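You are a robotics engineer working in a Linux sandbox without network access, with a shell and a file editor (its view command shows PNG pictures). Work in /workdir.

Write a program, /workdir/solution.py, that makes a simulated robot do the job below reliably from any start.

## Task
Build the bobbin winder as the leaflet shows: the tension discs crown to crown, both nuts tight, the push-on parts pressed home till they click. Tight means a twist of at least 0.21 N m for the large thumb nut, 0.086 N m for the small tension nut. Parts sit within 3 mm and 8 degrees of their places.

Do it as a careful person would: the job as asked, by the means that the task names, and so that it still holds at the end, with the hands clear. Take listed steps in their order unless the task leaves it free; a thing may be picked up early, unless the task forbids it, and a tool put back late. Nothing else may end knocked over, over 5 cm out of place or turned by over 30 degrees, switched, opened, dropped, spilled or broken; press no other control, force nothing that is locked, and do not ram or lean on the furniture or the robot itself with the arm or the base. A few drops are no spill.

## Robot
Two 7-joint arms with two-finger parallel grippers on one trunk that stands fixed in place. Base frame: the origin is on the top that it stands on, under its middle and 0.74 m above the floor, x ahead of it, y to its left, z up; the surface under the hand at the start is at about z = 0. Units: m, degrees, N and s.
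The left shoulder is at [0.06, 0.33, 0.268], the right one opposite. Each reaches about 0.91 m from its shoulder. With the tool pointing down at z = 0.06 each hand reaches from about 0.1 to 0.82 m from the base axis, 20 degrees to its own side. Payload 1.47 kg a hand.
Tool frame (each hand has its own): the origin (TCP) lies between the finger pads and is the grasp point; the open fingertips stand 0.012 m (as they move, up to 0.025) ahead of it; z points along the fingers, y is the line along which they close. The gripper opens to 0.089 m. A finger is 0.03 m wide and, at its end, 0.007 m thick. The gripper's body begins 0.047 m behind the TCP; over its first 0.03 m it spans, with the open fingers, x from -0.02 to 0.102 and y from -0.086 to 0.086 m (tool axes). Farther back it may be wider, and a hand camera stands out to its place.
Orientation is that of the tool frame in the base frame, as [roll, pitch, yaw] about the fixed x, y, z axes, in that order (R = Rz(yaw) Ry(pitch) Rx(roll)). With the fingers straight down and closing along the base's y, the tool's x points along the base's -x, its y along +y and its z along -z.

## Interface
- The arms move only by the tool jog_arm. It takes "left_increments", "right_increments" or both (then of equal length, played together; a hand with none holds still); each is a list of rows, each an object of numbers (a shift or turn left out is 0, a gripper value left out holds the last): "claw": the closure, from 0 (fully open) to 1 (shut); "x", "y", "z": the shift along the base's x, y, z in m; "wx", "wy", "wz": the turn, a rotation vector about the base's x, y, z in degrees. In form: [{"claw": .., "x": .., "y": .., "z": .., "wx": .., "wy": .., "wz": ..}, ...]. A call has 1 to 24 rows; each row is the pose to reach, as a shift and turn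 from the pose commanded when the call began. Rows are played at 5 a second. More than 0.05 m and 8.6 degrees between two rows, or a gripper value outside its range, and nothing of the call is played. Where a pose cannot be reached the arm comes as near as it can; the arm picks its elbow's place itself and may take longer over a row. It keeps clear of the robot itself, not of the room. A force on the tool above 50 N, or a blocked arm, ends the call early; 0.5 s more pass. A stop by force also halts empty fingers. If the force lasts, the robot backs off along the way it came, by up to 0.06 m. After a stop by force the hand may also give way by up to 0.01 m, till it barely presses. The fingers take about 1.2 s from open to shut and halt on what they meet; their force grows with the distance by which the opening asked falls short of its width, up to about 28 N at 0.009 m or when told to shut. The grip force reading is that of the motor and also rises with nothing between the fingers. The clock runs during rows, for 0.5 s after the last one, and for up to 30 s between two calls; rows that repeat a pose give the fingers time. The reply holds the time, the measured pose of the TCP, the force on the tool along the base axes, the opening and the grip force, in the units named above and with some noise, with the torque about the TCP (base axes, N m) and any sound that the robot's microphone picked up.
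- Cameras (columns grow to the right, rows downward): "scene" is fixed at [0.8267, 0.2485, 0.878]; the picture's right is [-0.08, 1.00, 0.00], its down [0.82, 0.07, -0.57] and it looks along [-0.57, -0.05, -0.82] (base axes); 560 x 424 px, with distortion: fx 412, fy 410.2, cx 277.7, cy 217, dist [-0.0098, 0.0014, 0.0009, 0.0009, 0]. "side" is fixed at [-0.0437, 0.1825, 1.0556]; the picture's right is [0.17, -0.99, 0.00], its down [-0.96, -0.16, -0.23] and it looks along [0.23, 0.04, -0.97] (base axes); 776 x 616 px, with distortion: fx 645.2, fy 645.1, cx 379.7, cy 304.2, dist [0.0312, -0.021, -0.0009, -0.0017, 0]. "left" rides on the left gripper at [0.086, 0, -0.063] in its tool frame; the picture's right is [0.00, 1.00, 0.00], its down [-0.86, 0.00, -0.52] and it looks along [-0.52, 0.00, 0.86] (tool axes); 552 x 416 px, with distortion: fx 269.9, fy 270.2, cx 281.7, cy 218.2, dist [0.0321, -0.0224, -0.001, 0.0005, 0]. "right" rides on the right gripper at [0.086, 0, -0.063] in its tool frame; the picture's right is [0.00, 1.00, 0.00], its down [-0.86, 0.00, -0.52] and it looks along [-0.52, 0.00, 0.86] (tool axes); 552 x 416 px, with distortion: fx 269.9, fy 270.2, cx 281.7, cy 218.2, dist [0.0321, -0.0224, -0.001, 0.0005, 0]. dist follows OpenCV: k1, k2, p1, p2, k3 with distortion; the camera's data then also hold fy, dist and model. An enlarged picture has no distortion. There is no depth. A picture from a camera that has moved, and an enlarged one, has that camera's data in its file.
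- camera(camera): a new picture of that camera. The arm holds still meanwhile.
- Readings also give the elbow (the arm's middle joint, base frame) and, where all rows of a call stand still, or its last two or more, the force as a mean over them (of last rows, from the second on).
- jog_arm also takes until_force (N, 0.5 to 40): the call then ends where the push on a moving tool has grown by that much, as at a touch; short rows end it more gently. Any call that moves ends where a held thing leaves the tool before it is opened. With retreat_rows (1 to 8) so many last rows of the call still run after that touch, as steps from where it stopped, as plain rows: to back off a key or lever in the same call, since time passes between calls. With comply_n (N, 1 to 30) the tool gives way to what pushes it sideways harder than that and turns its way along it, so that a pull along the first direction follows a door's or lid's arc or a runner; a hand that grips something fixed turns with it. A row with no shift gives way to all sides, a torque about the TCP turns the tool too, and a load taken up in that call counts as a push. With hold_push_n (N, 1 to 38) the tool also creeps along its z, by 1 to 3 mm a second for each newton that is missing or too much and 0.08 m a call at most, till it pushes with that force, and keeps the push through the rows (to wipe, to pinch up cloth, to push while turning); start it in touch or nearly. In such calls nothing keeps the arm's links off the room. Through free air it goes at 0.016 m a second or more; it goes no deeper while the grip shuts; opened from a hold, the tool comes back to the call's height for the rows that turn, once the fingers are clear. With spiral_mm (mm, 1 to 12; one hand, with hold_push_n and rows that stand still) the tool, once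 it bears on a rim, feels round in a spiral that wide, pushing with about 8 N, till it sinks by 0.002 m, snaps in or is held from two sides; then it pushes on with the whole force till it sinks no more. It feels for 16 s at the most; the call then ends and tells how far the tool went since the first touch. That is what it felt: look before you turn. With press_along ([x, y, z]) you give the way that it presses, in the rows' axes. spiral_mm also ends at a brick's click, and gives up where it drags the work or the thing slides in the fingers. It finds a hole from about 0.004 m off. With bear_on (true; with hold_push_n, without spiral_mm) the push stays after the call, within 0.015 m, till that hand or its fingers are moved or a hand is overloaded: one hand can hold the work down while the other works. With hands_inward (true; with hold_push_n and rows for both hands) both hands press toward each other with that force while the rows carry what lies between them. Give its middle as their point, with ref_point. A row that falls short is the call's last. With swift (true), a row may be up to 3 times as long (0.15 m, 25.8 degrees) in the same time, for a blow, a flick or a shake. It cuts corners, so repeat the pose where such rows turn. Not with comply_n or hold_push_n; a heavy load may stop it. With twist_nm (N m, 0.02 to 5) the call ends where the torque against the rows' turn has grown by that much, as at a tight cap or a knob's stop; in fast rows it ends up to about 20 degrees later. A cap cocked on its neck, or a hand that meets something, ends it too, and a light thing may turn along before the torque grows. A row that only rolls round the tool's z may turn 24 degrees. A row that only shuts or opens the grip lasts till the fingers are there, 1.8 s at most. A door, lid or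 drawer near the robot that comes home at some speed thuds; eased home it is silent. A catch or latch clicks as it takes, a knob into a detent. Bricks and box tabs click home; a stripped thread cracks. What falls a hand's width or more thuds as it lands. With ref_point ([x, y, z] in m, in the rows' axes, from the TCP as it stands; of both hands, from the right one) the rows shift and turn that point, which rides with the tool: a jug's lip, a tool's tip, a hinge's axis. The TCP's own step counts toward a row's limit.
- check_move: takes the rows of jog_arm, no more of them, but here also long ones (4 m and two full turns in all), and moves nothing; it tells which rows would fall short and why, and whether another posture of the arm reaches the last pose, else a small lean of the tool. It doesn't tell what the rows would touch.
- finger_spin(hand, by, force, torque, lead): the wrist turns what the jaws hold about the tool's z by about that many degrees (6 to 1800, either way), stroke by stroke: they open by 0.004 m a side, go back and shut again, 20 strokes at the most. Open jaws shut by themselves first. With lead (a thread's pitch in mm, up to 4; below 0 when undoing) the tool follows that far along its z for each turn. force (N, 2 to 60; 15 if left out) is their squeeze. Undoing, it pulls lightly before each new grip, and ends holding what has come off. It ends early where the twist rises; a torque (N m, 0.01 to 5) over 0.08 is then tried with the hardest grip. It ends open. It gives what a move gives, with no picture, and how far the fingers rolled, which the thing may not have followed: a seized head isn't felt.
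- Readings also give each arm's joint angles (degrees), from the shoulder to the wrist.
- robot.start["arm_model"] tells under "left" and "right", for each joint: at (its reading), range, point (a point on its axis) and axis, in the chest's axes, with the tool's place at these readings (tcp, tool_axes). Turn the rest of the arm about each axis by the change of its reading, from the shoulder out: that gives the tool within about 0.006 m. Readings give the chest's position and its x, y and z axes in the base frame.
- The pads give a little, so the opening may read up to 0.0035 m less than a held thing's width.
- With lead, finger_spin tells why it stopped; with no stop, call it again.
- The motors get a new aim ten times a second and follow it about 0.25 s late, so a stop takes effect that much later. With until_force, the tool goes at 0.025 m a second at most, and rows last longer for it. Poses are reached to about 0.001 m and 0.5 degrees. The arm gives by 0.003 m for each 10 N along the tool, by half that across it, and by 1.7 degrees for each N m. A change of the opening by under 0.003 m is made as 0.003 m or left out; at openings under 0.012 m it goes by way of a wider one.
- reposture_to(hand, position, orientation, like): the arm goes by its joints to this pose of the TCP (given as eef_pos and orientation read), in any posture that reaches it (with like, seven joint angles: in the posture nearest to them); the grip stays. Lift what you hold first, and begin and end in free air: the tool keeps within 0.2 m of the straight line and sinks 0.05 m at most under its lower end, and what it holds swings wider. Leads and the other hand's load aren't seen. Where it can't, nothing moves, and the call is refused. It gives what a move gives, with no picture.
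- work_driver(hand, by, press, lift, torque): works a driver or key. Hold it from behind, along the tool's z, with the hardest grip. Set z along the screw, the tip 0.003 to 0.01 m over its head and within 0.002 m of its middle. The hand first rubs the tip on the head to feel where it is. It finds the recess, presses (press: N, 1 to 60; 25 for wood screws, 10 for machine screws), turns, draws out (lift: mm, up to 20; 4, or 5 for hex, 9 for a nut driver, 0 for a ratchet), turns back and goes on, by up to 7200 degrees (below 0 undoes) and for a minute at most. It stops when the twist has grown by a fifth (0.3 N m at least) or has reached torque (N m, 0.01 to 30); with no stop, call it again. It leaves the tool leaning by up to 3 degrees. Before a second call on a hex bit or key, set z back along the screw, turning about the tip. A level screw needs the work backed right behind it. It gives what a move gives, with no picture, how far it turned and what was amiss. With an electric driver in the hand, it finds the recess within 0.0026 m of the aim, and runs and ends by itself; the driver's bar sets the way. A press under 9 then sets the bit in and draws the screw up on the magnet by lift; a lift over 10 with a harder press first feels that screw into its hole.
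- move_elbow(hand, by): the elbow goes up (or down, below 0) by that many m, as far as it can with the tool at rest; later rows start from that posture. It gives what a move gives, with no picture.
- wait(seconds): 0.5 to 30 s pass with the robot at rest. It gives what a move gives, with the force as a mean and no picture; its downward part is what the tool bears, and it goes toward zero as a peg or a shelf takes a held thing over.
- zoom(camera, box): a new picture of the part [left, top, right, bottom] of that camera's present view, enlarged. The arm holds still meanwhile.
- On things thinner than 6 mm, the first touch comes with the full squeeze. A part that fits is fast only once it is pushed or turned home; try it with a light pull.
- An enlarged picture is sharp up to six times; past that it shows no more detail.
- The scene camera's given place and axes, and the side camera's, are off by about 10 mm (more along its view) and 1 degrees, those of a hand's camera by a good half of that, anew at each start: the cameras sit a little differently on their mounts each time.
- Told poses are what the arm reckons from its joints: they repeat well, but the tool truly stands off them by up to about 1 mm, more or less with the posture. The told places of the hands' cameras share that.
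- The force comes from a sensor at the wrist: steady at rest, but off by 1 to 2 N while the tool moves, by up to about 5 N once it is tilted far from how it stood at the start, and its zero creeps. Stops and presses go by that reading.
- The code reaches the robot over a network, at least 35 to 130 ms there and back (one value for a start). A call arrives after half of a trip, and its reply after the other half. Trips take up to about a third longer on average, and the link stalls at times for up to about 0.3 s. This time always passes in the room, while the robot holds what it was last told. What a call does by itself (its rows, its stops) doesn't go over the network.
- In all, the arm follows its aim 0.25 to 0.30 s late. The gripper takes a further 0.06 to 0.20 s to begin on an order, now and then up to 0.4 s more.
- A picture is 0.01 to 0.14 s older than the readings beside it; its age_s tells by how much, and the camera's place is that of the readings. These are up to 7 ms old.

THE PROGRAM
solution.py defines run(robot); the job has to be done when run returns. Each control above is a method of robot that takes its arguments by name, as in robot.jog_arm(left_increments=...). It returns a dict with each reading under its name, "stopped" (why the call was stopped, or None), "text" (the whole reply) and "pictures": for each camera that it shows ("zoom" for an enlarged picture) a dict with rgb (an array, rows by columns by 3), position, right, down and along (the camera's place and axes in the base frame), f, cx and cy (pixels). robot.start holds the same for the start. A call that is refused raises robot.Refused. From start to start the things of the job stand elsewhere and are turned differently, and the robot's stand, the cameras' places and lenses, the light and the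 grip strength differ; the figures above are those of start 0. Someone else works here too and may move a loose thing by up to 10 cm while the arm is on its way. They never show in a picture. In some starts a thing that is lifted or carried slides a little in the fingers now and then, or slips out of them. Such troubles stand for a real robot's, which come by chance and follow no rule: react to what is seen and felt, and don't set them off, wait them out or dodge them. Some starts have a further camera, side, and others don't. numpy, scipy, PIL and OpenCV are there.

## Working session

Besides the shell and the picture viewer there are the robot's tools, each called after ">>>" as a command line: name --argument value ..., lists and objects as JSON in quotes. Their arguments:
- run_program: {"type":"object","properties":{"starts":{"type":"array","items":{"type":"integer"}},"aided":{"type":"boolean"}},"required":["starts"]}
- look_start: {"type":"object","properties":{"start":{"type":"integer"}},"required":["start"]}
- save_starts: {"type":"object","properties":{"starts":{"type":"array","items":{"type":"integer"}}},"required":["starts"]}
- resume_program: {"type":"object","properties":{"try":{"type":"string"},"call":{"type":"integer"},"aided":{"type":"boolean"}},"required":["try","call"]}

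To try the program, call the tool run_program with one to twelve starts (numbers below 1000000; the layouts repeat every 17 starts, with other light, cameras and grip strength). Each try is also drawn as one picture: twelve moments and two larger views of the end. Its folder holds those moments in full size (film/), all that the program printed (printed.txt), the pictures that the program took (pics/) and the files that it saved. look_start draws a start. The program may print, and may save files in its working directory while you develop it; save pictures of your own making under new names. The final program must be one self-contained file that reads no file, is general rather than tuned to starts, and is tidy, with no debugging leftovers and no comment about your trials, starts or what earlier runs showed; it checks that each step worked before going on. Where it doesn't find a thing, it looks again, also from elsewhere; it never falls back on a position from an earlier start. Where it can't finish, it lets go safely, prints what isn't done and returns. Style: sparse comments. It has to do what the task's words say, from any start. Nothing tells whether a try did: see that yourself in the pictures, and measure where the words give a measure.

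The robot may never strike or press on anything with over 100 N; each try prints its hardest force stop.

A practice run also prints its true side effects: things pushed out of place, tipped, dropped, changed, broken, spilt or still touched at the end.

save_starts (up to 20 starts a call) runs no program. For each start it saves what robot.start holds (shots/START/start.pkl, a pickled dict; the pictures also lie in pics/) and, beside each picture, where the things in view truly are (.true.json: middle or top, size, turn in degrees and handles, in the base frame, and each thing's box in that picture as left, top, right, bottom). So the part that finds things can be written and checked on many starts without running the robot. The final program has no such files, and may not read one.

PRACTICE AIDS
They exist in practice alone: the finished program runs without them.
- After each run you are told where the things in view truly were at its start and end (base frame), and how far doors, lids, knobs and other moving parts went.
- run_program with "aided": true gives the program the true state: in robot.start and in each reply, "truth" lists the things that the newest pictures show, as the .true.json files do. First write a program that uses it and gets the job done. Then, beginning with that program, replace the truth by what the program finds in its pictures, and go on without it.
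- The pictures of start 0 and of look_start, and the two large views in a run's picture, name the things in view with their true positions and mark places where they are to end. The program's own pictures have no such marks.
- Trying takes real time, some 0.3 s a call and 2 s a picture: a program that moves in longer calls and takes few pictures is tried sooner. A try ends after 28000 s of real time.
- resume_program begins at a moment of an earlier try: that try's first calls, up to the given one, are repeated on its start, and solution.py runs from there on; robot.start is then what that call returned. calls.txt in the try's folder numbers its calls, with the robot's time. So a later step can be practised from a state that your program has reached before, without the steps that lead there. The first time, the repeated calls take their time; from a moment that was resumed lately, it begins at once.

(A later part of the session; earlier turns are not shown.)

View /workdir/v/a.png

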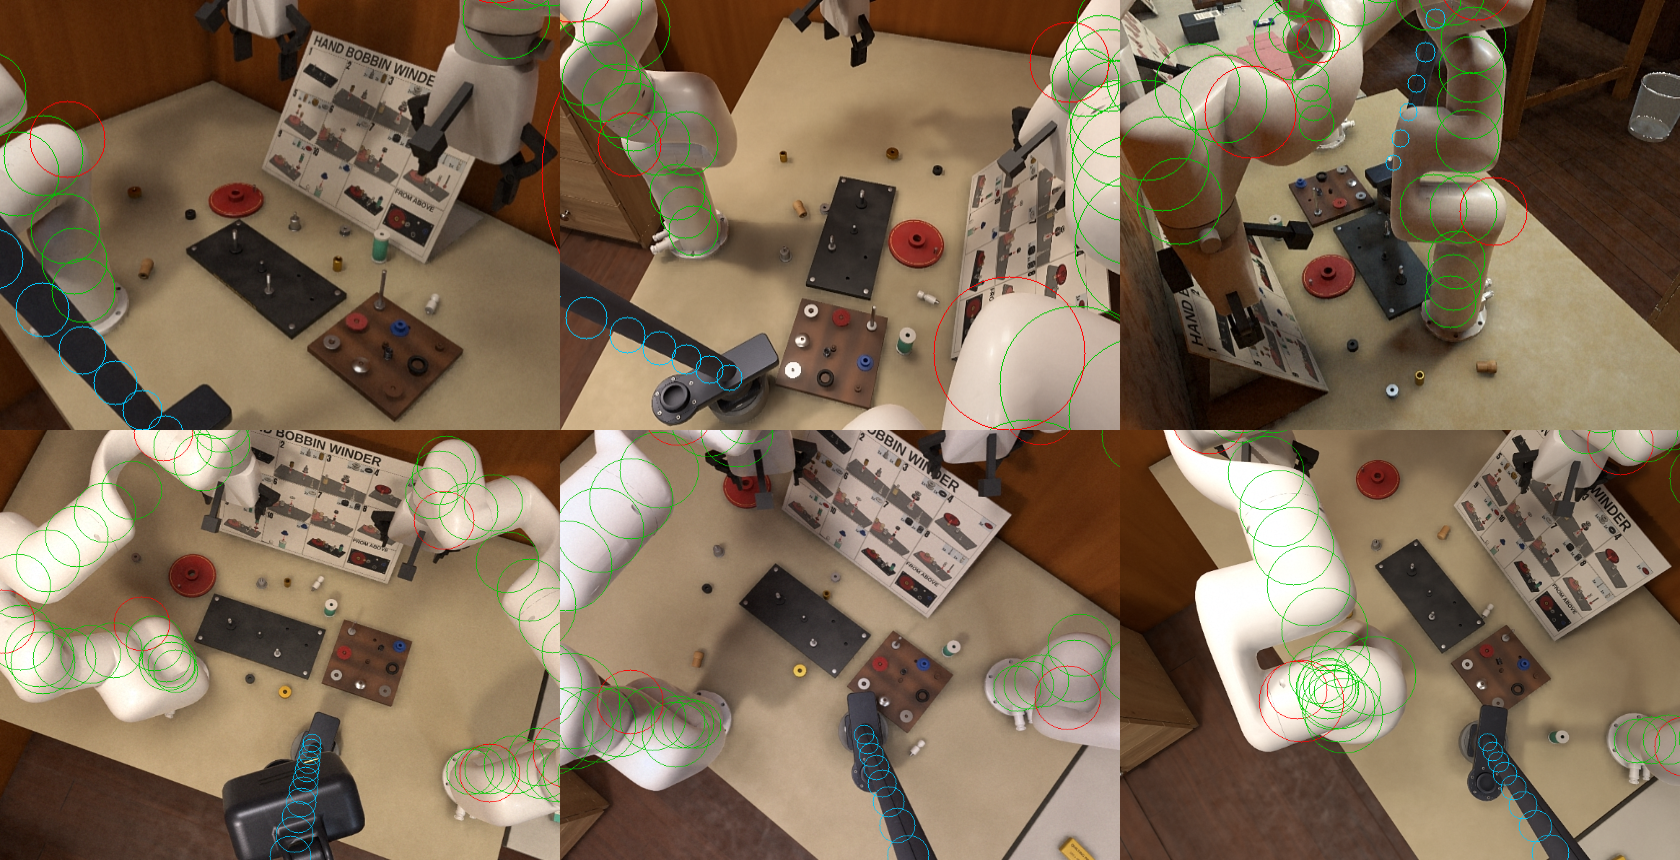

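```bash
cd /workdir && ls -la . dev v runs shots | head -100
```

```text
.:
total 56
drwxr-xr-x  8 agent agent 4096 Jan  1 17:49 .
drwxr-xr-x 22 root  root  4096 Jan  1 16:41 ..
drwxr-xr-x  2 agent agent 4096 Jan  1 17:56 dev
-rw-r--r--  1 agent agent 2414 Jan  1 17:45 kin0.py
-rw-r--r--  1 agent agent 2007 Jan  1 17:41 lib0.py
drwxr-xr-x  2 agent agent 4096 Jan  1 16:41 pics
drwxr-xr-x  7 agent agent 4096 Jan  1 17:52 runs
-rw-r--r--  1 agent agent  632 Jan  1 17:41 sheet.py
drwxr-xr-x 19 agent agent 4096 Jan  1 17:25 shots
-rw-r--r--  1 agent agent 6135 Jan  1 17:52 solution.py
drwxr-xr-x  3 agent agent 4096 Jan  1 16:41 start0
drwxr-xr-x  2 agent agent 4096 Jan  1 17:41 v

dev:
total 48
drwxr-xr-x 2 agent agent 4096 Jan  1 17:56 .
drwxr-xr-x 8 agent agent 4096 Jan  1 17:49 ..
-rw-r--r-- 1 agent agent 1424 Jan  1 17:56 armfit.py
-rw-r--r-- 1 agent agent 1823 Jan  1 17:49 ba.py
-rw-r--r-- 1 agent agent  340 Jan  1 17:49 ba0.pkl
-rw-r--r-- 1 agent agent 1007 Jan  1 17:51 ba2.pkl
-rw-r--r-- 1 agent agent 1866 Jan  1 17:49 ba2.py
-rw-r--r-- 1 agent agent 2001 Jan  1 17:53 mast.py
-rw-r--r-- 1 agent agent 5008 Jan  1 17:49 meas.py
-rw-r--r-- 1 agent agent 4017 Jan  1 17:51 parts_meas.py
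-rw-r--r-- 1 agent agent 1298 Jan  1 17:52 rect.py

runs:
total 28
drwxr-xr-x 7 agent agent 4096 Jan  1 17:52 .
drwxr-xr-x 8 agent agent 4096 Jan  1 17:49 ..
drwxr-xr-x 4 agent agent 4096 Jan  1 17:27 002_start8
drwxr-xr-x 4 agent agent 4096 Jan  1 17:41 003_start3
drwxr-xr-x 4 agent agent 4096 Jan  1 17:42 004_start3
drwxr-xr-x 4 agent agent 4096 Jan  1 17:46 005_start3
drwxr-xr-x 4 agent agent 4096 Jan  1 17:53 006_start3

shots:
total 76
drwxr-xr-x 19 agent agent 4096 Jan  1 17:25 .
drwxr-xr-x  8 agent agent 4096 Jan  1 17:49 ..
drwxr-xr-x  3 agent agent 4096 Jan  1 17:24 0
drwxr-xr-x  3 agent agent 4096 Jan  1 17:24 1
drwxr-xr-x  3 agent agent 4096 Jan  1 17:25 10
drwxr-xr-x  3 agent agent 4096 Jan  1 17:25 11
drwxr-xr-x  3 agent agent 4096 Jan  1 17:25 12
drwxr-xr-x  3 agent agent 4096 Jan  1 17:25 13
drwxr-xr-x  3 agent agent 4096 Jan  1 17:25 14
drwxr-xr-x  3 agent agent 4096 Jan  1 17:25 15
drwxr-xr-x  3 agent agent 4096 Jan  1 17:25 16
drwxr-xr-x  3 agent agent 4096 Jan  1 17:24 2
drwxr-xr-x  3 agent agent 4096 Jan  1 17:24 3
drwxr-xr-x  3 agent agent 4096 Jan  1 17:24 4
drwxr-xr-x  3 agent agent 4096 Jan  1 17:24 5
drwxr-xr-x  3 agent agent 4096 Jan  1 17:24 6
drwxr-xr-x  3 agent agent 4096 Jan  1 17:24 7
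drwxr-xr-x  3 agent agent 4096 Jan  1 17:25 8
drwxr-xr-x  3 agent agent 4096 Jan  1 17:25 9

v:
total 10700
drwxr-xr-x 2 agent agent    4096 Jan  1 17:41 .
drwxr-xr-x 8 agent agent    4096 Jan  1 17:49 ..
-rw-r--r-- 1 agent agent 2318579 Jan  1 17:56 a.png
-rw-r--r-- 1 agent agent 2677309 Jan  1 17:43 b.png
-rw-r--r-- 1 agent agent 2086570 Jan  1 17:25 scene0.png
-rw-r--r-- 1 agent agent 2066396 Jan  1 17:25 scene1.png
-rw-r--r-- 1 agent agent 1787574 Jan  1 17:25 scene2.png
```

```bash
cd /workdir && cat lib0.py kin0.py dev/meas.py sheet.py
```

```text
import numpy as np, cv2, time, pickle
from scipy.spatial.transform import Rotation as Rot
def Rof(o): return Rot.from_euler('xyz',o,degrees=True).as_matrix()
class B:
    def __init__(s,robot):
        s.r=robot; s.last=robot.start
    def pose(s,h): return np.array(s.last[h+'_eef_pos']),Rof(s.last[h+'_orientation'])
    def move(s,h,p,R=None,claw=None,step=0.045,astep=8,**kw):
        p0,R0=s.pose(h)
        if R is None: R=R0
        d=np.array(p)-p0; w=Rot.from_matrix(R@R0.T).as_rotvec(degrees=True)
        n=int(max(1,np.ceil(np.linalg.norm(d)/step),np.ceil(np.linalg.norm(w)/astep)))
        k=int(np.ceil(n/23)); m=int(np.ceil(n/k))
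        for c in range(k):
            rows=[]
            for i in range(1,m+1):
                a=i/m/k
                r=dict(zip(('x','y','z','wx','wy','wz'),map(float,[*(d*a),*(w*a)])))
                if claw is not None: r['claw']=claw
                rows.append(r)
            rows.append(rows[-1])
            s.last=s.r.jog_arm(**{h+'_increments':rows},**kw)
            if s.last['stopped']: print('STOP',s.last['stopped']); break
        return s.last
def down(yaw): return Rof([180,0,180+yaw])
CAM=np.array([0.086,0,-0.063])
def view_pose(P,az,el,d):
    a,e=np.radians(az),np.radians(el)
    al=np.array([np.cos(a)*np.cos(e),np.sin(a)*np.cos(e),-np.sin(e)])
    y=np.array([-np.sin(a),np.cos(a),0])
    R=Rot.from_rotvec(y*np.radians(31.15)).as_matrix()
    z=R@al; x=np.cross(y,z); R=np.c_[x,y,z]
    return np.array(P)-al*d-R@CAM,R
def proj(c,P):
    q=np.array(P)-c['position']; z=q@c['along']
    return np.array([c['cx']+c['f']*(q@c['right'])/z,c['cy']+c['f']*(q@c['down'])/z])
def campose(b,h):
    p,R=b.pose(h)
    return dict(position=p+R@CAM,right=R@[0,1,0],down=R@[-0.8558,0,-0.5173],along=R@[-0.5173,0,0.8558],f=269.9,cx=281.7,cy=218.2)
def zoom_at(b,h,P,k=6):
    u,v=proj(campose(b,h),P); w,hh=552/k/2,416/k/2
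    u=np.clip(u,w,552-w); v=np.clip(v,hh,416-hh)
    return b.r.zoom(camera=h,box=[int(u-w),int(v-hh),int(u+w),int(v+hh)])
class Chain:
    def __init__(s,start,h):
        m=start['arm_model'][h]; c=np.array(start['chest position'])
        s.at=np.radians(m['at']); s.lim=np.radians(m['range']); s.pt=np.array(m['point'])+c
        s.ax=np.array(m['axis'],float); s.ax/=np.linalg.norm(s.ax,axis=1)[:,None]
        s.tcp=np.array(m['tcp'])+c; s.R=np.array(m['tool_axes']).T
        s.K=[np.cross(np.eye(3),a) for a in s.ax]
    def fk(s,q):
        q=np.atleast_2d(q); n=len(q); R=np.tile(np.eye(3),(n,1,1)); t=np.zeros((n,3)); P=[];A=[];F=[]
        for j in range(7):
            P.append(R@s.pt[j]+t); A.append(R@s.ax[j])
            d=(q[:,j]-s.at[j])[:,None,None]
            R=R@(np.eye(3)+np.sin(d)*s.K[j]+(1-np.cos(d))*(s.K[j]@s.K[j])); t=P[-1]-R@s.pt[j]
        return R@s.tcp+t,R@s.R,np.stack(P,1),np.stack(A,1)
    def ik(s,p,R,q,rest=None,it=40):
        q=np.atleast_2d(q).copy()
        for k in range(it):
            tp,tR,P,A=s.fk(q)
            e=np.c_[p-tp,0.3*Rot.from_matrix(R@tR.transpose(0,2,1)).as_rotvec()]
            J=np.concatenate([np.cross(A,tp[:,None]-P),0.3*A],2)
            z=np.zeros_like(q) if rest is None or k>it-8 else 0.3*(rest[0]-q)*rest[1]
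            e2=e-np.einsum('nj,njk->nk',z,J)
            d=z+np.einsum('njk,nk->nj',J,np.linalg.solve(J.transpose(0,2,1)@J+1e-4*np.eye(6),e2[...,None])[...,0])
            d*=np.minimum(1,0.5/(np.abs(d).max(1)+1e-9))[:,None]
            q=np.clip(q+d,s.lim[:,0]+0.05,s.lim[:,1]-0.05)
        return q,np.linalg.norm(e,axis=1)<1e-3
def repose(b,C,h,p,R):
    q0=np.radians(b.last[h+'_joint angles'])
    seeds=np.tile(q0,(7,1)); seeds[1:,6]=np.linspace(-2.6,2.6,6)
    q,ok=C[h].ik(np.array(p),R,seeds,rest=(np.zeros(7),np.array([0,0,1,0,1,0,0])))
    if not ok.any(): print('no ik',p); return None
    q=q[ok]; q=q[np.argmin(np.abs(q[:,[2,4]]).sum(1)+0.01*np.abs(q-q0).sum(1))]
    t=b.last['t']
    try: r=b.r.reposture_to(hand=h,position=[float(x) for x in p],orientation=[float(x) for x in Rot.from_matrix(R).as_euler('xyz',degrees=True)],like=[float(x) for x in np.degrees(q)])
    except b.r.Refused as e: print('refused',np.round(p,3),np.degrees(q).round(),e); return None
    b.last=r
    print('rep',h,np.round(p,3),'dq',np.abs(np.degrees(q-q0)).max().round(),'dt',round(r['t']-t,1),'want',np.degrees(q).round(1),'diff',(r[h+'_joint angles']-np.degrees(q)).round(1),'err',(1000*(r[h+'_eef_pos']-np.array(p))).round(1),r['stopped'])
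    return r
import numpy as np, cv2, pickle, sys
from scipy.spatial.transform import Rotation as Rot
from scipy.optimize import least_squares
sys.path.insert(0,'/workdir')
from sheet import sheet
def rv(v): return Rot.from_rotvec(v).as_matrix()
class V:
    def __init__(s,pic,hand=None):
        s.rgb=pic['rgb']; s.f=pic['f']; s.c=np.array([pic['cx'],pic['cy']]); s.hand=hand or pic.get('hand')
        s.R0=np.c_[pic['right'],pic['down'],pic['along']]; s.p0=1000*np.array(pic['position']); s.pic=pic
        s.img=cv2.GaussianBlur(s.rgb.astype(np.float32),(0,0),0.8); s.set(np.zeros(6))
    def set(s,m,off=0): s.R=s.R0@rv(np.array(m[3:6])*0.01); s.p=s.p0+s.R0@m[:3]; s.off=off
    def proj(s,X):
        q=(X-s.p)@s.R; return q[...,:2]/q[...,2:]*s.f+s.c+s.off
    def plane(s,uv,z):
        d=s.R@np.r_[(np.array(uv)-s.c-s.off)/s.f,1]; return s.p+d*(z-s.p[2])/d[2]
    def match(s,uv,n,L):
        t=np.c_[-n[:,1],n[:,0]]; o=np.arange(-L-1,L+1.01,0.5)
        P=uv[:,None,None]+o[None,:,None,None]*n[:,None,None]+np.array([-1,0,1])[None,None,:,None]*t[:,None,None]
        P=P.reshape(len(uv),-1,2).astype(np.float32)
        I=cv2.remap(s.img,P[...,0],P[...,1],cv2.INTER_CUBIC,borderMode=cv2.BORDER_REPLICATE).reshape(len(uv),len(o),3,3).mean(2)
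        g=np.linalg.norm(I[:,2:]-I[:,:-2],axis=2)/(I.mean((1,2))[:,None]+20); o=o[1:-1]
        pk=(g[:,1:-1]>=g[:,2:])&(g[:,1:-1]>g[:,:-2])
        sc=np.sqrt(g[:,1:-1])*pk*np.exp(-0.5*(o[1:-1]/(0.6*L))**2); k=sc.argmax(1)+1; i=np.arange(len(uv))
        a,b,c=g[i,k-1],g[i,k],g[i,k+1]
        d=o[k]+0.5*np.clip(0.5*(a-c)/np.minimum(a-2*b+c,-1e-9),-1,1)
        h,w=s.img.shape[:2]; ins=(uv[:,0]>3)&(uv[:,1]>3)&(uv[:,0]<w-4)&(uv[:,1]<h-4)
        return d,np.clip((b-0.03)/0.08,0,1)*pk[i,k-1]*ins
def contour(prof,eye,N=48,M=6):
    prof=np.array(prof,float); seg=np.roll(prof,-1,0)-prof; ln=np.linalg.norm(seg,axis=1); nr=np.c_[seg[:,1],-seg[:,0]]/ln[:,None]
    ph=np.arange(N)*2*np.pi/N; rad=np.c_[np.cos(ph),np.sin(ph),0*ph]; X=[];T=[];W=[];K=[]
    for i,(r,z) in enumerate(prof):
        x=rad*r+[0,0,z]; f=[((eye-x)*(rad*n[0]+[0,0,n[1]])).sum(1)>0 for n in (nr[i-1],nr[i])]
        sharp=nr[i-1]@nr[i]<0.85
        X.append(x);T.append(np.cross([0,0,1],rad));W.append(((f[0]!=f[1])*1.0+(f[0]&f[1]&sharp)*0.6)*(r>0.1))
        if True:
            rho=np.hypot(*eye[:2]); c=(nr[i,0]*r+nr[i,1]*(z-eye[2]))/(nr[i,0]*rho+1e-9)
            for sg in (-1,1):
                a=np.arctan2(eye[1],eye[0])+sg*np.arccos(np.clip(c,-1,1)); u=np.array([np.cos(a),np.sin(a),0])
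                p=prof[i]+((np.arange(M)+0.5)/M)[:,None]*seg[i]
                X.append(p[:,:1]*u+p[:,1:]*[0,0,1]);T.append(np.tile((seg[i,0]*u+[0,0,seg[i,1]])/ln[i],(M,1)));W.append(np.full(M,(abs(c)<1)*(r+seg[i,0]/2>0.1)*min(2,ln[i]/4)))
    return np.vstack(X),np.vstack(T),np.concatenate(W)
def hidden(prof,X,eye):
    prof=np.array(prof,float); z0=prof[:,1].min()-1
    m=np.zeros((int((prof[:,1].max()-z0+1)*10),int(prof[:,0].max()*10+10)),np.uint8)
    cv2.fillPoly(m,[np.round((prof-[0,z0])*10).astype(np.int32)],1); m=cv2.erode(m,np.ones((3,3),np.uint8))
    d=eye-X; d/=np.linalg.norm(d,axis=1)[:,None]; P=X[:,None]+d[:,None]*np.arange(0.4,70,0.4)[None,:,None]
    i=np.clip(((P[...,2]-z0)*10).round().astype(int),0,m.shape[0]-1); j=np.clip((np.hypot(P[...,0],P[...,1])*10).round().astype(int),0,m.shape[1]-1)
    return m[i,j].any(1)
def fit(build,x0,reaches,sig=None,verbose=False):
    """build(x) -> list of (view, prof, R, p, mask fn or None)"""
    x=np.array(x0,float); x0=x.copy(); sig=np.full(len(x),100.) if sig is None else np.array(sig,float)
    def pts(x):
        out=[]
        for v,prof,R,p in build(x):
            eye=(v.p-p)@R; X,T,W=contour(prof,eye); out.append((v,prof,eye,X,W,v.proj(X@R.T+p),v.proj((X+0.1*T)@R.T+p)))
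        return out
    for L in reaches:
        tg=[];
        for v,prof,eye,X,W,uv,uv2 in pts(x):
            k=np.flatnonzero(W>0); k=k[~hidden(prof,X[k],eye)]
            t=uv2[k]-uv[k]; t/=np.linalg.norm(t,axis=1)[:,None]+1e-12; n=np.c_[-t[:,1],t[:,0]]
            d,w=v.match(uv[k],n,L) if len(k) else (np.zeros(0),np.zeros(0))
            tg.append((k,n,uv[k]+n*d[:,None],w*W[k]))
        res=lambda x:np.concatenate([((o[5][k]-q)*n).sum(1) for o,(k,n,q,w) in zip(pts(x),tg)])
        w=np.concatenate([t[3] for t in tg]); r=res(x); J=np.array([(res(x+1e-3*e)-r)/1e-3 for e in np.eye(len(x))]).T; dx=np.zeros(len(x))
        for _ in range(8):
            ww=w/(1+((r+J@dx)/(0.25*L))**2)**2
            dx=-np.linalg.solve(J.T@(J*ww[:,None])+np.diag(1/sig**2),J.T@(ww*r)+(x-x0)/sig**2)
        x+=dx; e=r+J@dx
        if verbose: print(L,'rms',np.sqrt((ww*e**2).sum()/ww.sum()).round(2),'inl',(ww.sum()/w.sum()).round(2))
    ims={}
    for v,prof,eye,X,W,uv,uv2 in pts(x):
        im=ims.setdefault(id(v),v.rgb.copy()); k=np.flatnonzero(W>0); k=k[~hidden(prof,X[k],eye)]
        for u in uv[k]:
            if abs(u).max()<5000: cv2.circle(im,(int(u[0]*16),int(u[1]*16)),6,(0,255,0),-1,cv2.LINE_AA,4)
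    return x,list(ims.values())
import sys,pickle,cv2,numpy as np
def sheet(ims,cols,path,scale=1,names=None,rot=False):
    h=max(i.shape[0] for i in ims); w=max(i.shape[1] for i in ims)
    rows=(len(ims)+cols-1)//cols
    S=np.zeros((rows*h,cols*w,3),np.uint8)
    for k,i in enumerate(ims):
        i=i[::-1,::-1] if rot else i
        i=np.ascontiguousarray(i[:,:,::-1])
        if names: cv2.putText(i,str(names[k]),(5,18),0,0.6,(0,255,255),1)
        S[k//cols*h:k//cols*h+i.shape[0],k%cols*w:k%cols*w+i.shape[1]]=i
    if scale!=1: S=cv2.resize(S,None,fx=scale,fy=scale,interpolation=cv2.INTER_AREA if scale<1 else cv2.INTER_CUBIC)
    cv2.imwrite(path,S)
```

View /workdir/start0/pics/000_scene.png

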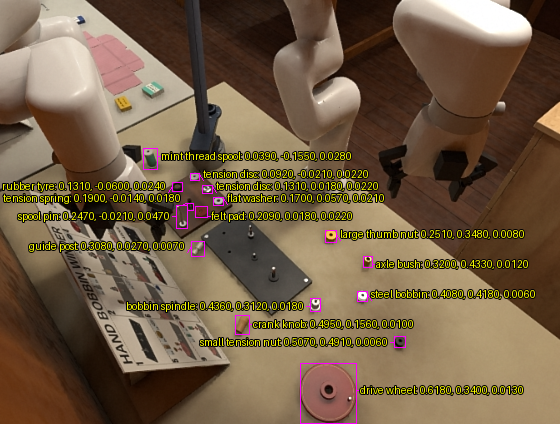

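View /workdir/start0/pics/000_side.png

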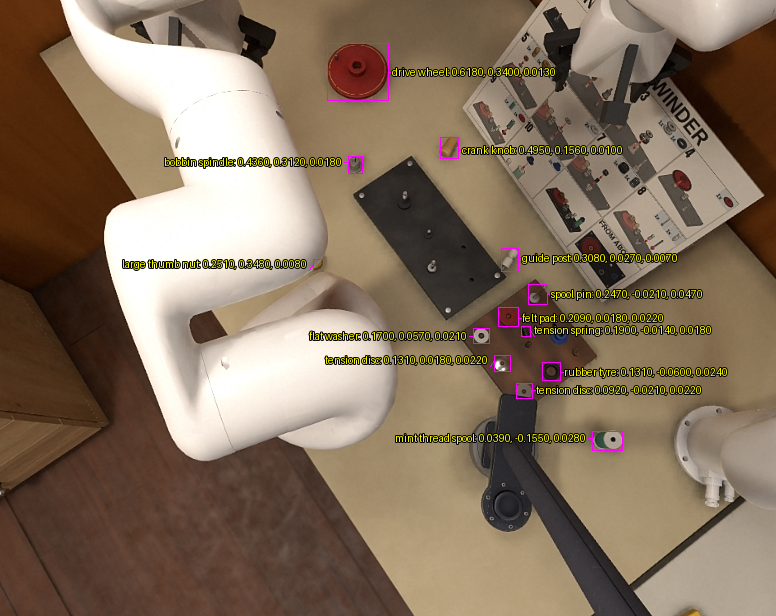

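```bash
cd /workdir && cat solution.py | sed -n '75,200p'; python3 -c "
import pickle
for r in ('003','004','005','006'):
    o=pickle.load(open(f'runs/{r}_start3/out.pkl','rb'))
    print(r,type(o),len(o)); 
    print(list(o.keys()) if isinstance(o,dict) else [ (x[0] if isinstance(x,tuple) else type(x)) for x in o])
s=pickle.load(open('shots/0/start.pkl','rb'))
print(s.keys()); print(s['arm_model']); print({k:(v if k!='rgb' else v.shape) for k,v in s['pictures']['scene'].items()})
"; cat dev/parts_meas.py dev/armfit.py
```

```text
    q=q[ok]; q=q[np.argmin(np.abs(q[:,[2,4]]).sum(1)+0.01*np.abs(q-q0).sum(1))]
    t=b.last['t']
    try: r=b.r.reposture_to(hand=h,position=[float(x) for x in p],orientation=[float(x) for x in Rot.from_matrix(R).as_euler('xyz',degrees=True)],like=[float(x) for x in np.degrees(q)])
    except b.r.Refused as e: print('refused',np.round(p,3),np.degrees(q).round(),e); return None
    b.last=r
    print('rep',h,np.round(p,3),'dq',np.abs(np.degrees(q-q0)).max().round(),'dt',round(r['t']-t,1),'want',np.degrees(q).round(1),'diff',(r[h+'_joint angles']-np.degrees(q)).round(1),'err',(1000*(r[h+'_eef_pos']-np.array(p))).round(1),r['stopped'])
    return r
def run(robot):
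    b=B(robot); out={}; C={h:Chain(robot.start,h) for h in ('left','right')}
    def snap(name,r,h,c='zoom'): out[name]=dict(r['pictures'][c],tcp=b.pose(h),hand=h,width=b.last[h+'_width'],q=b.last[h+'_joint angles'],other=b.pose('left' if h=='right' else 'right'))
    def rows(h,rs,**k):
        b.last=robot.jog_arm(**{h+'_increments':rs},**k); return b.last
    repose(b,C,'right',[0.35,-0.3,0.3],down(20))
    h='left'
    for k,(az,el,d) in enumerate([(-130,40,0.36),(-160,60,0.36),(-110,60,0.33)]):
        P=[0,0,0.06]
        if repose(b,C,h,*view_pose(P,az,el,d)) is None: continue
        snap(f'mast{k}',zoom_at(b,h,P,1.8),h); snap(f'mastw{k}',robot.camera(camera=h),h,h)
    # gripper photos
    repose(b,C,h,[0.4,0.15,0.2],down(0))
    for k,(az,el,d) in enumerate([(90,20,0.4)]):
        P=[0.38,0.15,0.27]
        if repose(b,C,'right',*view_pose(P,az,el,d)) is None: continue
        for yaw in (0,90):
            repose(b,C,h,[0.4,0.15,0.2],down(yaw))
            for c in (0,0.7):
                rows(h,[{'claw':c}]*3); snap(f'grip{yaw}_{c}',zoom_at(b,'right',P,2.2),'right')
    repose(b,C,h,[0.35,0.5,0.25],down(0))
    h='right'
    repose(b,C,h,[0.25,-0.1,0.2],down(45)); rows(h,[{'claw':0.6}]*3)
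    for yaw in (0,45,90,135,180,-90):
      if repose(b,C,h,[0.25,-0.05,0.2],down(yaw)) is None: continue
      for tgt in ([0.092,-0.021,0.045],[0.08,-0.04,0.045],[0.021,-0.092,0.045],[0.0,-0.06,0.045]):
        d=np.array(tgt)-b.pose(h)[0]
        r=robot.check_move(right_increments=[dict(x=d[0],y=d[1],z=-0.05),dict(x=d[0],y=d[1],z=d[2])])
        print(yaw,tgt,{k:v for k,v in r.items() if k not in('pictures','text')},r['text'])
    pickle.dump(out,open('out.pkl','wb'))
003 <class 'dict'> 17
['leaf', 'leaf00', 'leaf01', 'leaf02', 'leaf10', 'leaf11', 'leaf12', 'leaf20', 'leaf21', 'leaf22', 'plate_top', 'plate_topz', 'drive wheel_25', 'bobbin spindle_25', 'steel bobbin_25', 'axle bush_25', 'mint thread spool_25']
004 <class 'dict'> 19
['post', 'stopper', 'tyre', 'disc2', 'disc1', 'washer', 'spring', 'felt', 'pin', 'pintop', 'tray', 'plate', 'stud_t', 'stud_s', 'stud_a', 'bignut45', 'smallnut20', 'knob-48', 'knob132']
005 <class 'dict'> 21
['left0', 'left1', 'left2', 'left3', 'left4', 'left5', 'left6', 'left7', 'left8', 'left9', 'fing0', 'fing0.4', 'fing0.7', 'fing1.0', 'right0', 'right2', 'right3', 'right4', 'right5', 'right6', 'right9']
006 <class 'dict'> 10
['mast0', 'mastw0', 'mast1', 'mastw1', 'mast2', 'mastw2', 'grip0_0', 'grip0_0.7', 'grip90_0', 'grip90_0.7']
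dict_keys(['stopped', 'text', 't', 'left_eef_pos', 'left_orientation', 'left_contact_force', 'left_ft_torque', 'left_width', 'left_finger_force', 'left_joint angles', 'left_elbow', 'right_eef_pos', 'right_orientation', 'right_contact_force', 'right_ft_torque', 'right_width', 'right_finger_force', 'right_joint angles', 'right_elbow', 'chest position', 'chest axes', 'pictures', 'arm_model'])
{'left': {'at': [-47.09, -27.27, 18.92, 120.79, 8.57, 85.25, 149.13], 'range': [[-175.0, 175.0], [-116.0, 118.0], [-175.0, 175.0], [-3.0, 181.0], [-175.0, 175.0], [-95.0, 178.0], [-175.0, 175.0]], 'point': [[0.06, 0.33, 0.0], [0.06, 0.33, 0.0], [-0.0314, 0.2317, 0.2605], [0.0111, 0.2524, 0.2832], [0.3155, 0.4208, 0.3313], [0.3155, 0.4208, 0.3313], [0.3807, 0.4598, 0.2343]], 'axis': [[0.0, 0.0, -1.0], [-0.7324, 0.6808, 0.0], [0.312, 0.3356, -0.8888], [-0.4966, 0.8551, 0.1486], [-0.8555, -0.5112, 0.0826], [-0.5129, 0.8584, 0.0], [-0.0002, -0.0001, 1.0]], 'slides': [False, False, False, False, False, False, False], 'tcp': [0.3808, 0.4598, 0.0845], 'tool_axes': [[-1.0, 0.0001, -0.0002], [0.0001, 1.0, 0.0001], [0.0002, 0.0001, -1.0]]}, 'right': {'at': [28.01, 6.56, 10.87, 96.59, -1.3, 76.9, -140.86], 'range': [[-175.0, 175.0], [-116.0, 118.0], [-175.0, 175.0], [-3.0, 181.0], [-175.0, 175.0], [-95.0, 178.0], [-175.0, 175.0]], 'point': [[0.06, -0.33, 0.0], [0.06, -0.33, 0.0], [0.0896, -0.3143, 0.2911], [0.1301, -0.2815, 0.2852], [0.4037, -0.0614, 0.2834], [0.4037, -0.0614, 0.2834], [0.4628, -0.0134, 0.1865]], 'axis': [[0.0, 0.0, 1.0], [-0.4696, 0.8829, 0.0], [0.1009, 0.0537, 0.9934], [-0.6266, 0.7791, 0.0215], [0.7561, 0.6143, -0.2256], [-0.6307, 0.776, -0.0006], [0.0013, 0.0002, -1.0]], 'slides': [False, False, False, False, False, False, False], 'tcp': [0.463, -0.0134, 0.0367], 'tool_axes':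 [[-1.0, 0.0007, -0.0013], [0.0007, 1.0, 0.0002], [0.0013, 0.0002, -1.0]]}}
{'position': array([0.8267, 0.2485, 0.878 ]), 'right': array([-0.0817,  0.9967,  0.    ]), 'down': array([ 0.8154,  0.0668, -0.575 ]), 'along': array([-0.5731, -0.047 , -0.8181]), 'f': 412.0, 'cx': 277.7, 'cy': 217.0, 'fy': 410.2, 'dist': array([-0.0098,  0.0014,  0.0009,  0.0009,  0.    ]), 'model': 'radial', 'age_s': 0.091, 'rgb': (424, 560, 3)}
from meas import *
np.set_printoptions(precision=2,suppress=True,linewidth=150)
b=pickle.load(open('ba2.pkl','rb'))
o3=pickle.load(open('/workdir/runs/003_start3/out.pkl','rb')); o4=pickle.load(open('/workdir/runs/004_start3/out.pkl','rb'))
def L(p): v=V(p,'left'); v.set(b[:6]); return v
def Rr(p): v=V(p,'right'); v.set(b[6:12]); return v
def ring(ri,ro,h,ci,co): return [(ri,ci),(ri+ci,0),(ro-co,0),(ro,co),(ro,h-co),(ro-co,h),(ri+ci,h),(ri,h-ci)]
J={
'bush':([L(o3['axle bush_25'])],(417,122,0),dict(ri=4.3,h=24,ci=1,co=1),lambda ri,h,ci,co:ring(ri,8,h,ci,co)),
'wheel':([L(o3['drive wheel_25']),Rr(o4['stud_a']),Rr(o4['plate'])],(417,393,0),dict(ri=8.3,t=10,co=1.5,hr=16,h=21,ci=0.5),lambda ri,t,co,hr,h,ci:[(ri,1),(ri+1,0),(55-co,0),(55,co),(55,t-co),(55-co,t),(hr,t),(hr,h-.6),(hr-.6,h),(ri+ci,h),(ri,h-ci)]),
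'spindle':([L(o3['bobbin spindle_25'])],(445,254,0),dict(t=2,r=9,h=22,c=1,pr=3,H=36),lambda t,r,h,c,pr,H:[(0,0),(12.1,0),(12.5,.4),(12.5,t-.5),(12,t),(r,t),(r,h-c),(r-c,h),(pr,h),(pr,H-1),(pr-1,H),(0,H)]),
'bobbin':([L(o3['steel bobbin_25'])],(501,179,0),dict(t=1.3,r=4.8,h=11.6,ri=3.1),lambda t,r,h,ri:[(ri,0),(10.2,0),(10.2,t),(r,t),(r,h-t),(10.2,h-t),(10.2,h),(ri+.4,h),(ri,h-.4)]),
'spool':([L(o3['mint thread spool_25']),Rr(o4['pintop'])],(489,89,0),dict(t=4,r=12.5,h=56,ri=3.5,r2=10.5),lambda t,r,h,ri,r2:[(ri,0),(13.5,0),(13.5,t),(r2,t),(r,t+4),(r,h-t-4),(r2,h-t),(13.5,h-t),(13.5,h),(ri,h)]),
'stopper':([Rr(o4['stopper']),Rr(o4['spring'])],(377,-40,12),dict(t=2.5,r=8,h=13,ri=3.1,ci=.8),lambda t,r,h,ri,ci:[(ri,0),(14,0),(14,t-.5),(13.5,t),(r,t),(r,h-.7),(r-.7,h),(ri+ci,h),(ri,h-ci)]),
'tyre':([Rr(o4['tyre'])],(335,-100,20),dict(ri=9.1,h=8,ci=1,co=1.8),lambda ri,h,ci,co:ring(ri,14,h,ci,co)),
'disc2':([Rr(o4['disc2'])],(280,-100,20),dict(ri=3.3,t=1.2),lambda ri,t:[(ri,0),(8,0.9),(13,4-t),(13,4),(ri,4)]),
'disc1':([Rr(o4['disc1'])],(280,-45,20),dict(ri=3.3,t=1.2,h=4),lambda ri,t,h:[(ri,0),(13,0),(13,t),(10,t+(h-t)*.45),(7,t+(h-t)*.78),(ri,h)]),
'washer':([Rr(o4['washer']),Rr(o4['disc1'])],(280,10,20),dict(ri=4.3,h=2.5,ci=.6,co=.5),lambda ri,h,ci,co:ring(ri,12.5,h,ci,co)),
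'felt':([Rr(o4['felt'])],(335,10,20),dict(ri=3.5,h=4,ci=.7,co=.5),lambda ri,h,ci,co:ring(ri,16,h,ci,co)),
'spring':([Rr(o4['spring'])],(324,-58,12),dict(ri=4.7,h=14,ro=6.5),lambda ri,h,ro:ring(ri,ro,h,.5,.5)),
'pin':([Rr(o4['pin']),Rr(o4['pintop']),Rr(o4['stopper'])],(390,10,4),dict(r=9,h=16,pr=3,H=86),lambda r,h,pr,H:[(0,8),(r,8),(r,h-.8),(r-.8,h),(pr,h),(pr,H-1),(pr-1,H),(0,H)]),
'bignut':([L(o4['bignut45']),Rr(o4['plate'])],(281,552,0),dict(ri=4.1,h=15,ci=.6,ro=13.8,s=3),lambda ri,h,ci,ro,s:[(ri,0),(9,0),(9,s),(ro,s),(ro,h-.5),(ro-.5,h),(ri+ci,h),(ri,h-ci)]),
'smallnut':([L(o4['smallnut20']),Rr(o4['stud_a'])],(322,416,0),dict(ri=3.1,h=12,ci=.6,ro=10.3),lambda ri,h,ci,ro:ring(ri,ro,h,ci,.5)),
'post':([Rr(o4['post'])],(459,-41,7),dict(a=8,pr=3,n0=26,n1=29.5,n2=33,nr=3.7,H=42,yaw=0),lambda a,pr,n0,n1,n2,nr,H,yaw:[(0,-21),(pr-1,-21),(pr,-20),(pr,a-21),(7,a-21),(7,n0-21),(nr,n1-22),(nr,n1-20),(7,n2-21),(7,H-23.5),(6.2,H-22),(4.5,H-21),(0,H-21)]),
'knob':([L(o4['knob-48']),L(o4['knob132'])],(174,341,10),dict(r=9,a=17,b=24,R=10.5,H=34,yaw=0),lambda r,a,b,R,H,yaw:[(0,-17),(r-.8,-17),(r,-16.2),(r,a-17),(R,b-17),(R,H-21),(R-.8,H-18.6),(R-3,H-17),(0,H-17)]),
}
ims=[]
for n,(vs,p,P,f) in J.items():
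    if len(sys.argv)>1 and n not in sys.argv: continue
    k=list(P)
    def build(x):
        d=dict(zip(k,x[3:])); R=np.eye(3)
        if n=='post': R=rv([0,0,np.radians(17+d['yaw'])])@rv([0,np.radians(90),0])
        if n=='knob': R=rv([0,0,np.radians(-138+d['yaw'])])@rv([0,np.radians(86),0])
        return [(v,f(**d),R,x[:3]) for v in vs]
    x=np.r_[p,list(P.values())]
    x,_=fit(build,x,[30,20,12],[5,5,.01]+[0.003]*len(k))
    x,im=fit(build,x,[10,8,5,3,3],[5,5,.1]+[1]*len(k)); ims.append(im[0])
    print(n,x[:3],{a:round(float(c),2) for a,c in zip(k,x[3:])})
sheet([i[40:380,90:460] if i is not ims[1] else cv2.resize(i,(370,280)) for i in ims],5,'/workdir/v/a.png',rot=True,scale=0.95)
from meas import *
exec(open('/workdir/kin0.py').read())
ims=[]
def spheres(C,q):
    tp,tR,P,A=C.fk(q); P=P[0]*1000; A=A[0]; S,E,W,F=P[1],P[3],P[5],P[6]; z=tR[0][:,2]
    up=(P[2]-S)/np.linalg.norm(P[2]-S); fw=A[4]*np.sign(A[4]@(W-E)); K=W-fw*342.5
    out=[(S*[1,1,0]+[0,0,h],50) for h in (30,90,150)]+[(S+A[1]*k,52) for k in (-45,0,45)]+[(S+up*k,48) for k in (100,150,200,240)]
    out+=[(E+A[3]*k,46) for k in (-42,0,42)]+[(W-fw*k,42) for k in (300,250,200,150,100)]+[(W+A[5]*k,42) for k in (-38,0,38)]+[(F-z*k,42) for k in (25,70,105)]
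    return out
for i,c in ((3,'scene'),(12,'scene'),(4,'scene'),(13,'side'),(5,'side'),(0,'side')):
    s=pickle.load(open(f'/workdir/shots/{i}/start.pkl','rb')); v=V(s['pictures'][c]); im=v.rgb.copy()
    for h in ('left','right'):
        C=Chain(s,h)
        for k,(p,r) in enumerate(spheres(C,np.radians(s[h+'_joint angles']))):
            d=((p-v.p)@v.R)[2]
            if d>100: cv2.circle(im,tuple(int(t) for t in v.proj(p)),int(r*v.f/d),(255,0,0) if k in (5,12,20) else (0,200,0),1)
    for z in range(100,900,60):
        p=np.array([-0.3*(z-100),0,z]); d=((p-v.p)@v.R)[2]
        if d>100: cv2.circle(im,tuple(int(t) for t in v.proj(p)),int(20*v.f/d),(0,200,255),1)
    ims.append(cv2.resize(im,(560,430)))
sheet(ims,3,'/workdir/v/a.png')
for h in ('left','right'):
    tp,tR,P,A=Chain(s,h).fk(np.zeros(7)); print(h,tp.round(3),tR.round(2),P.round(3),A.round(2),sep='\n')
```

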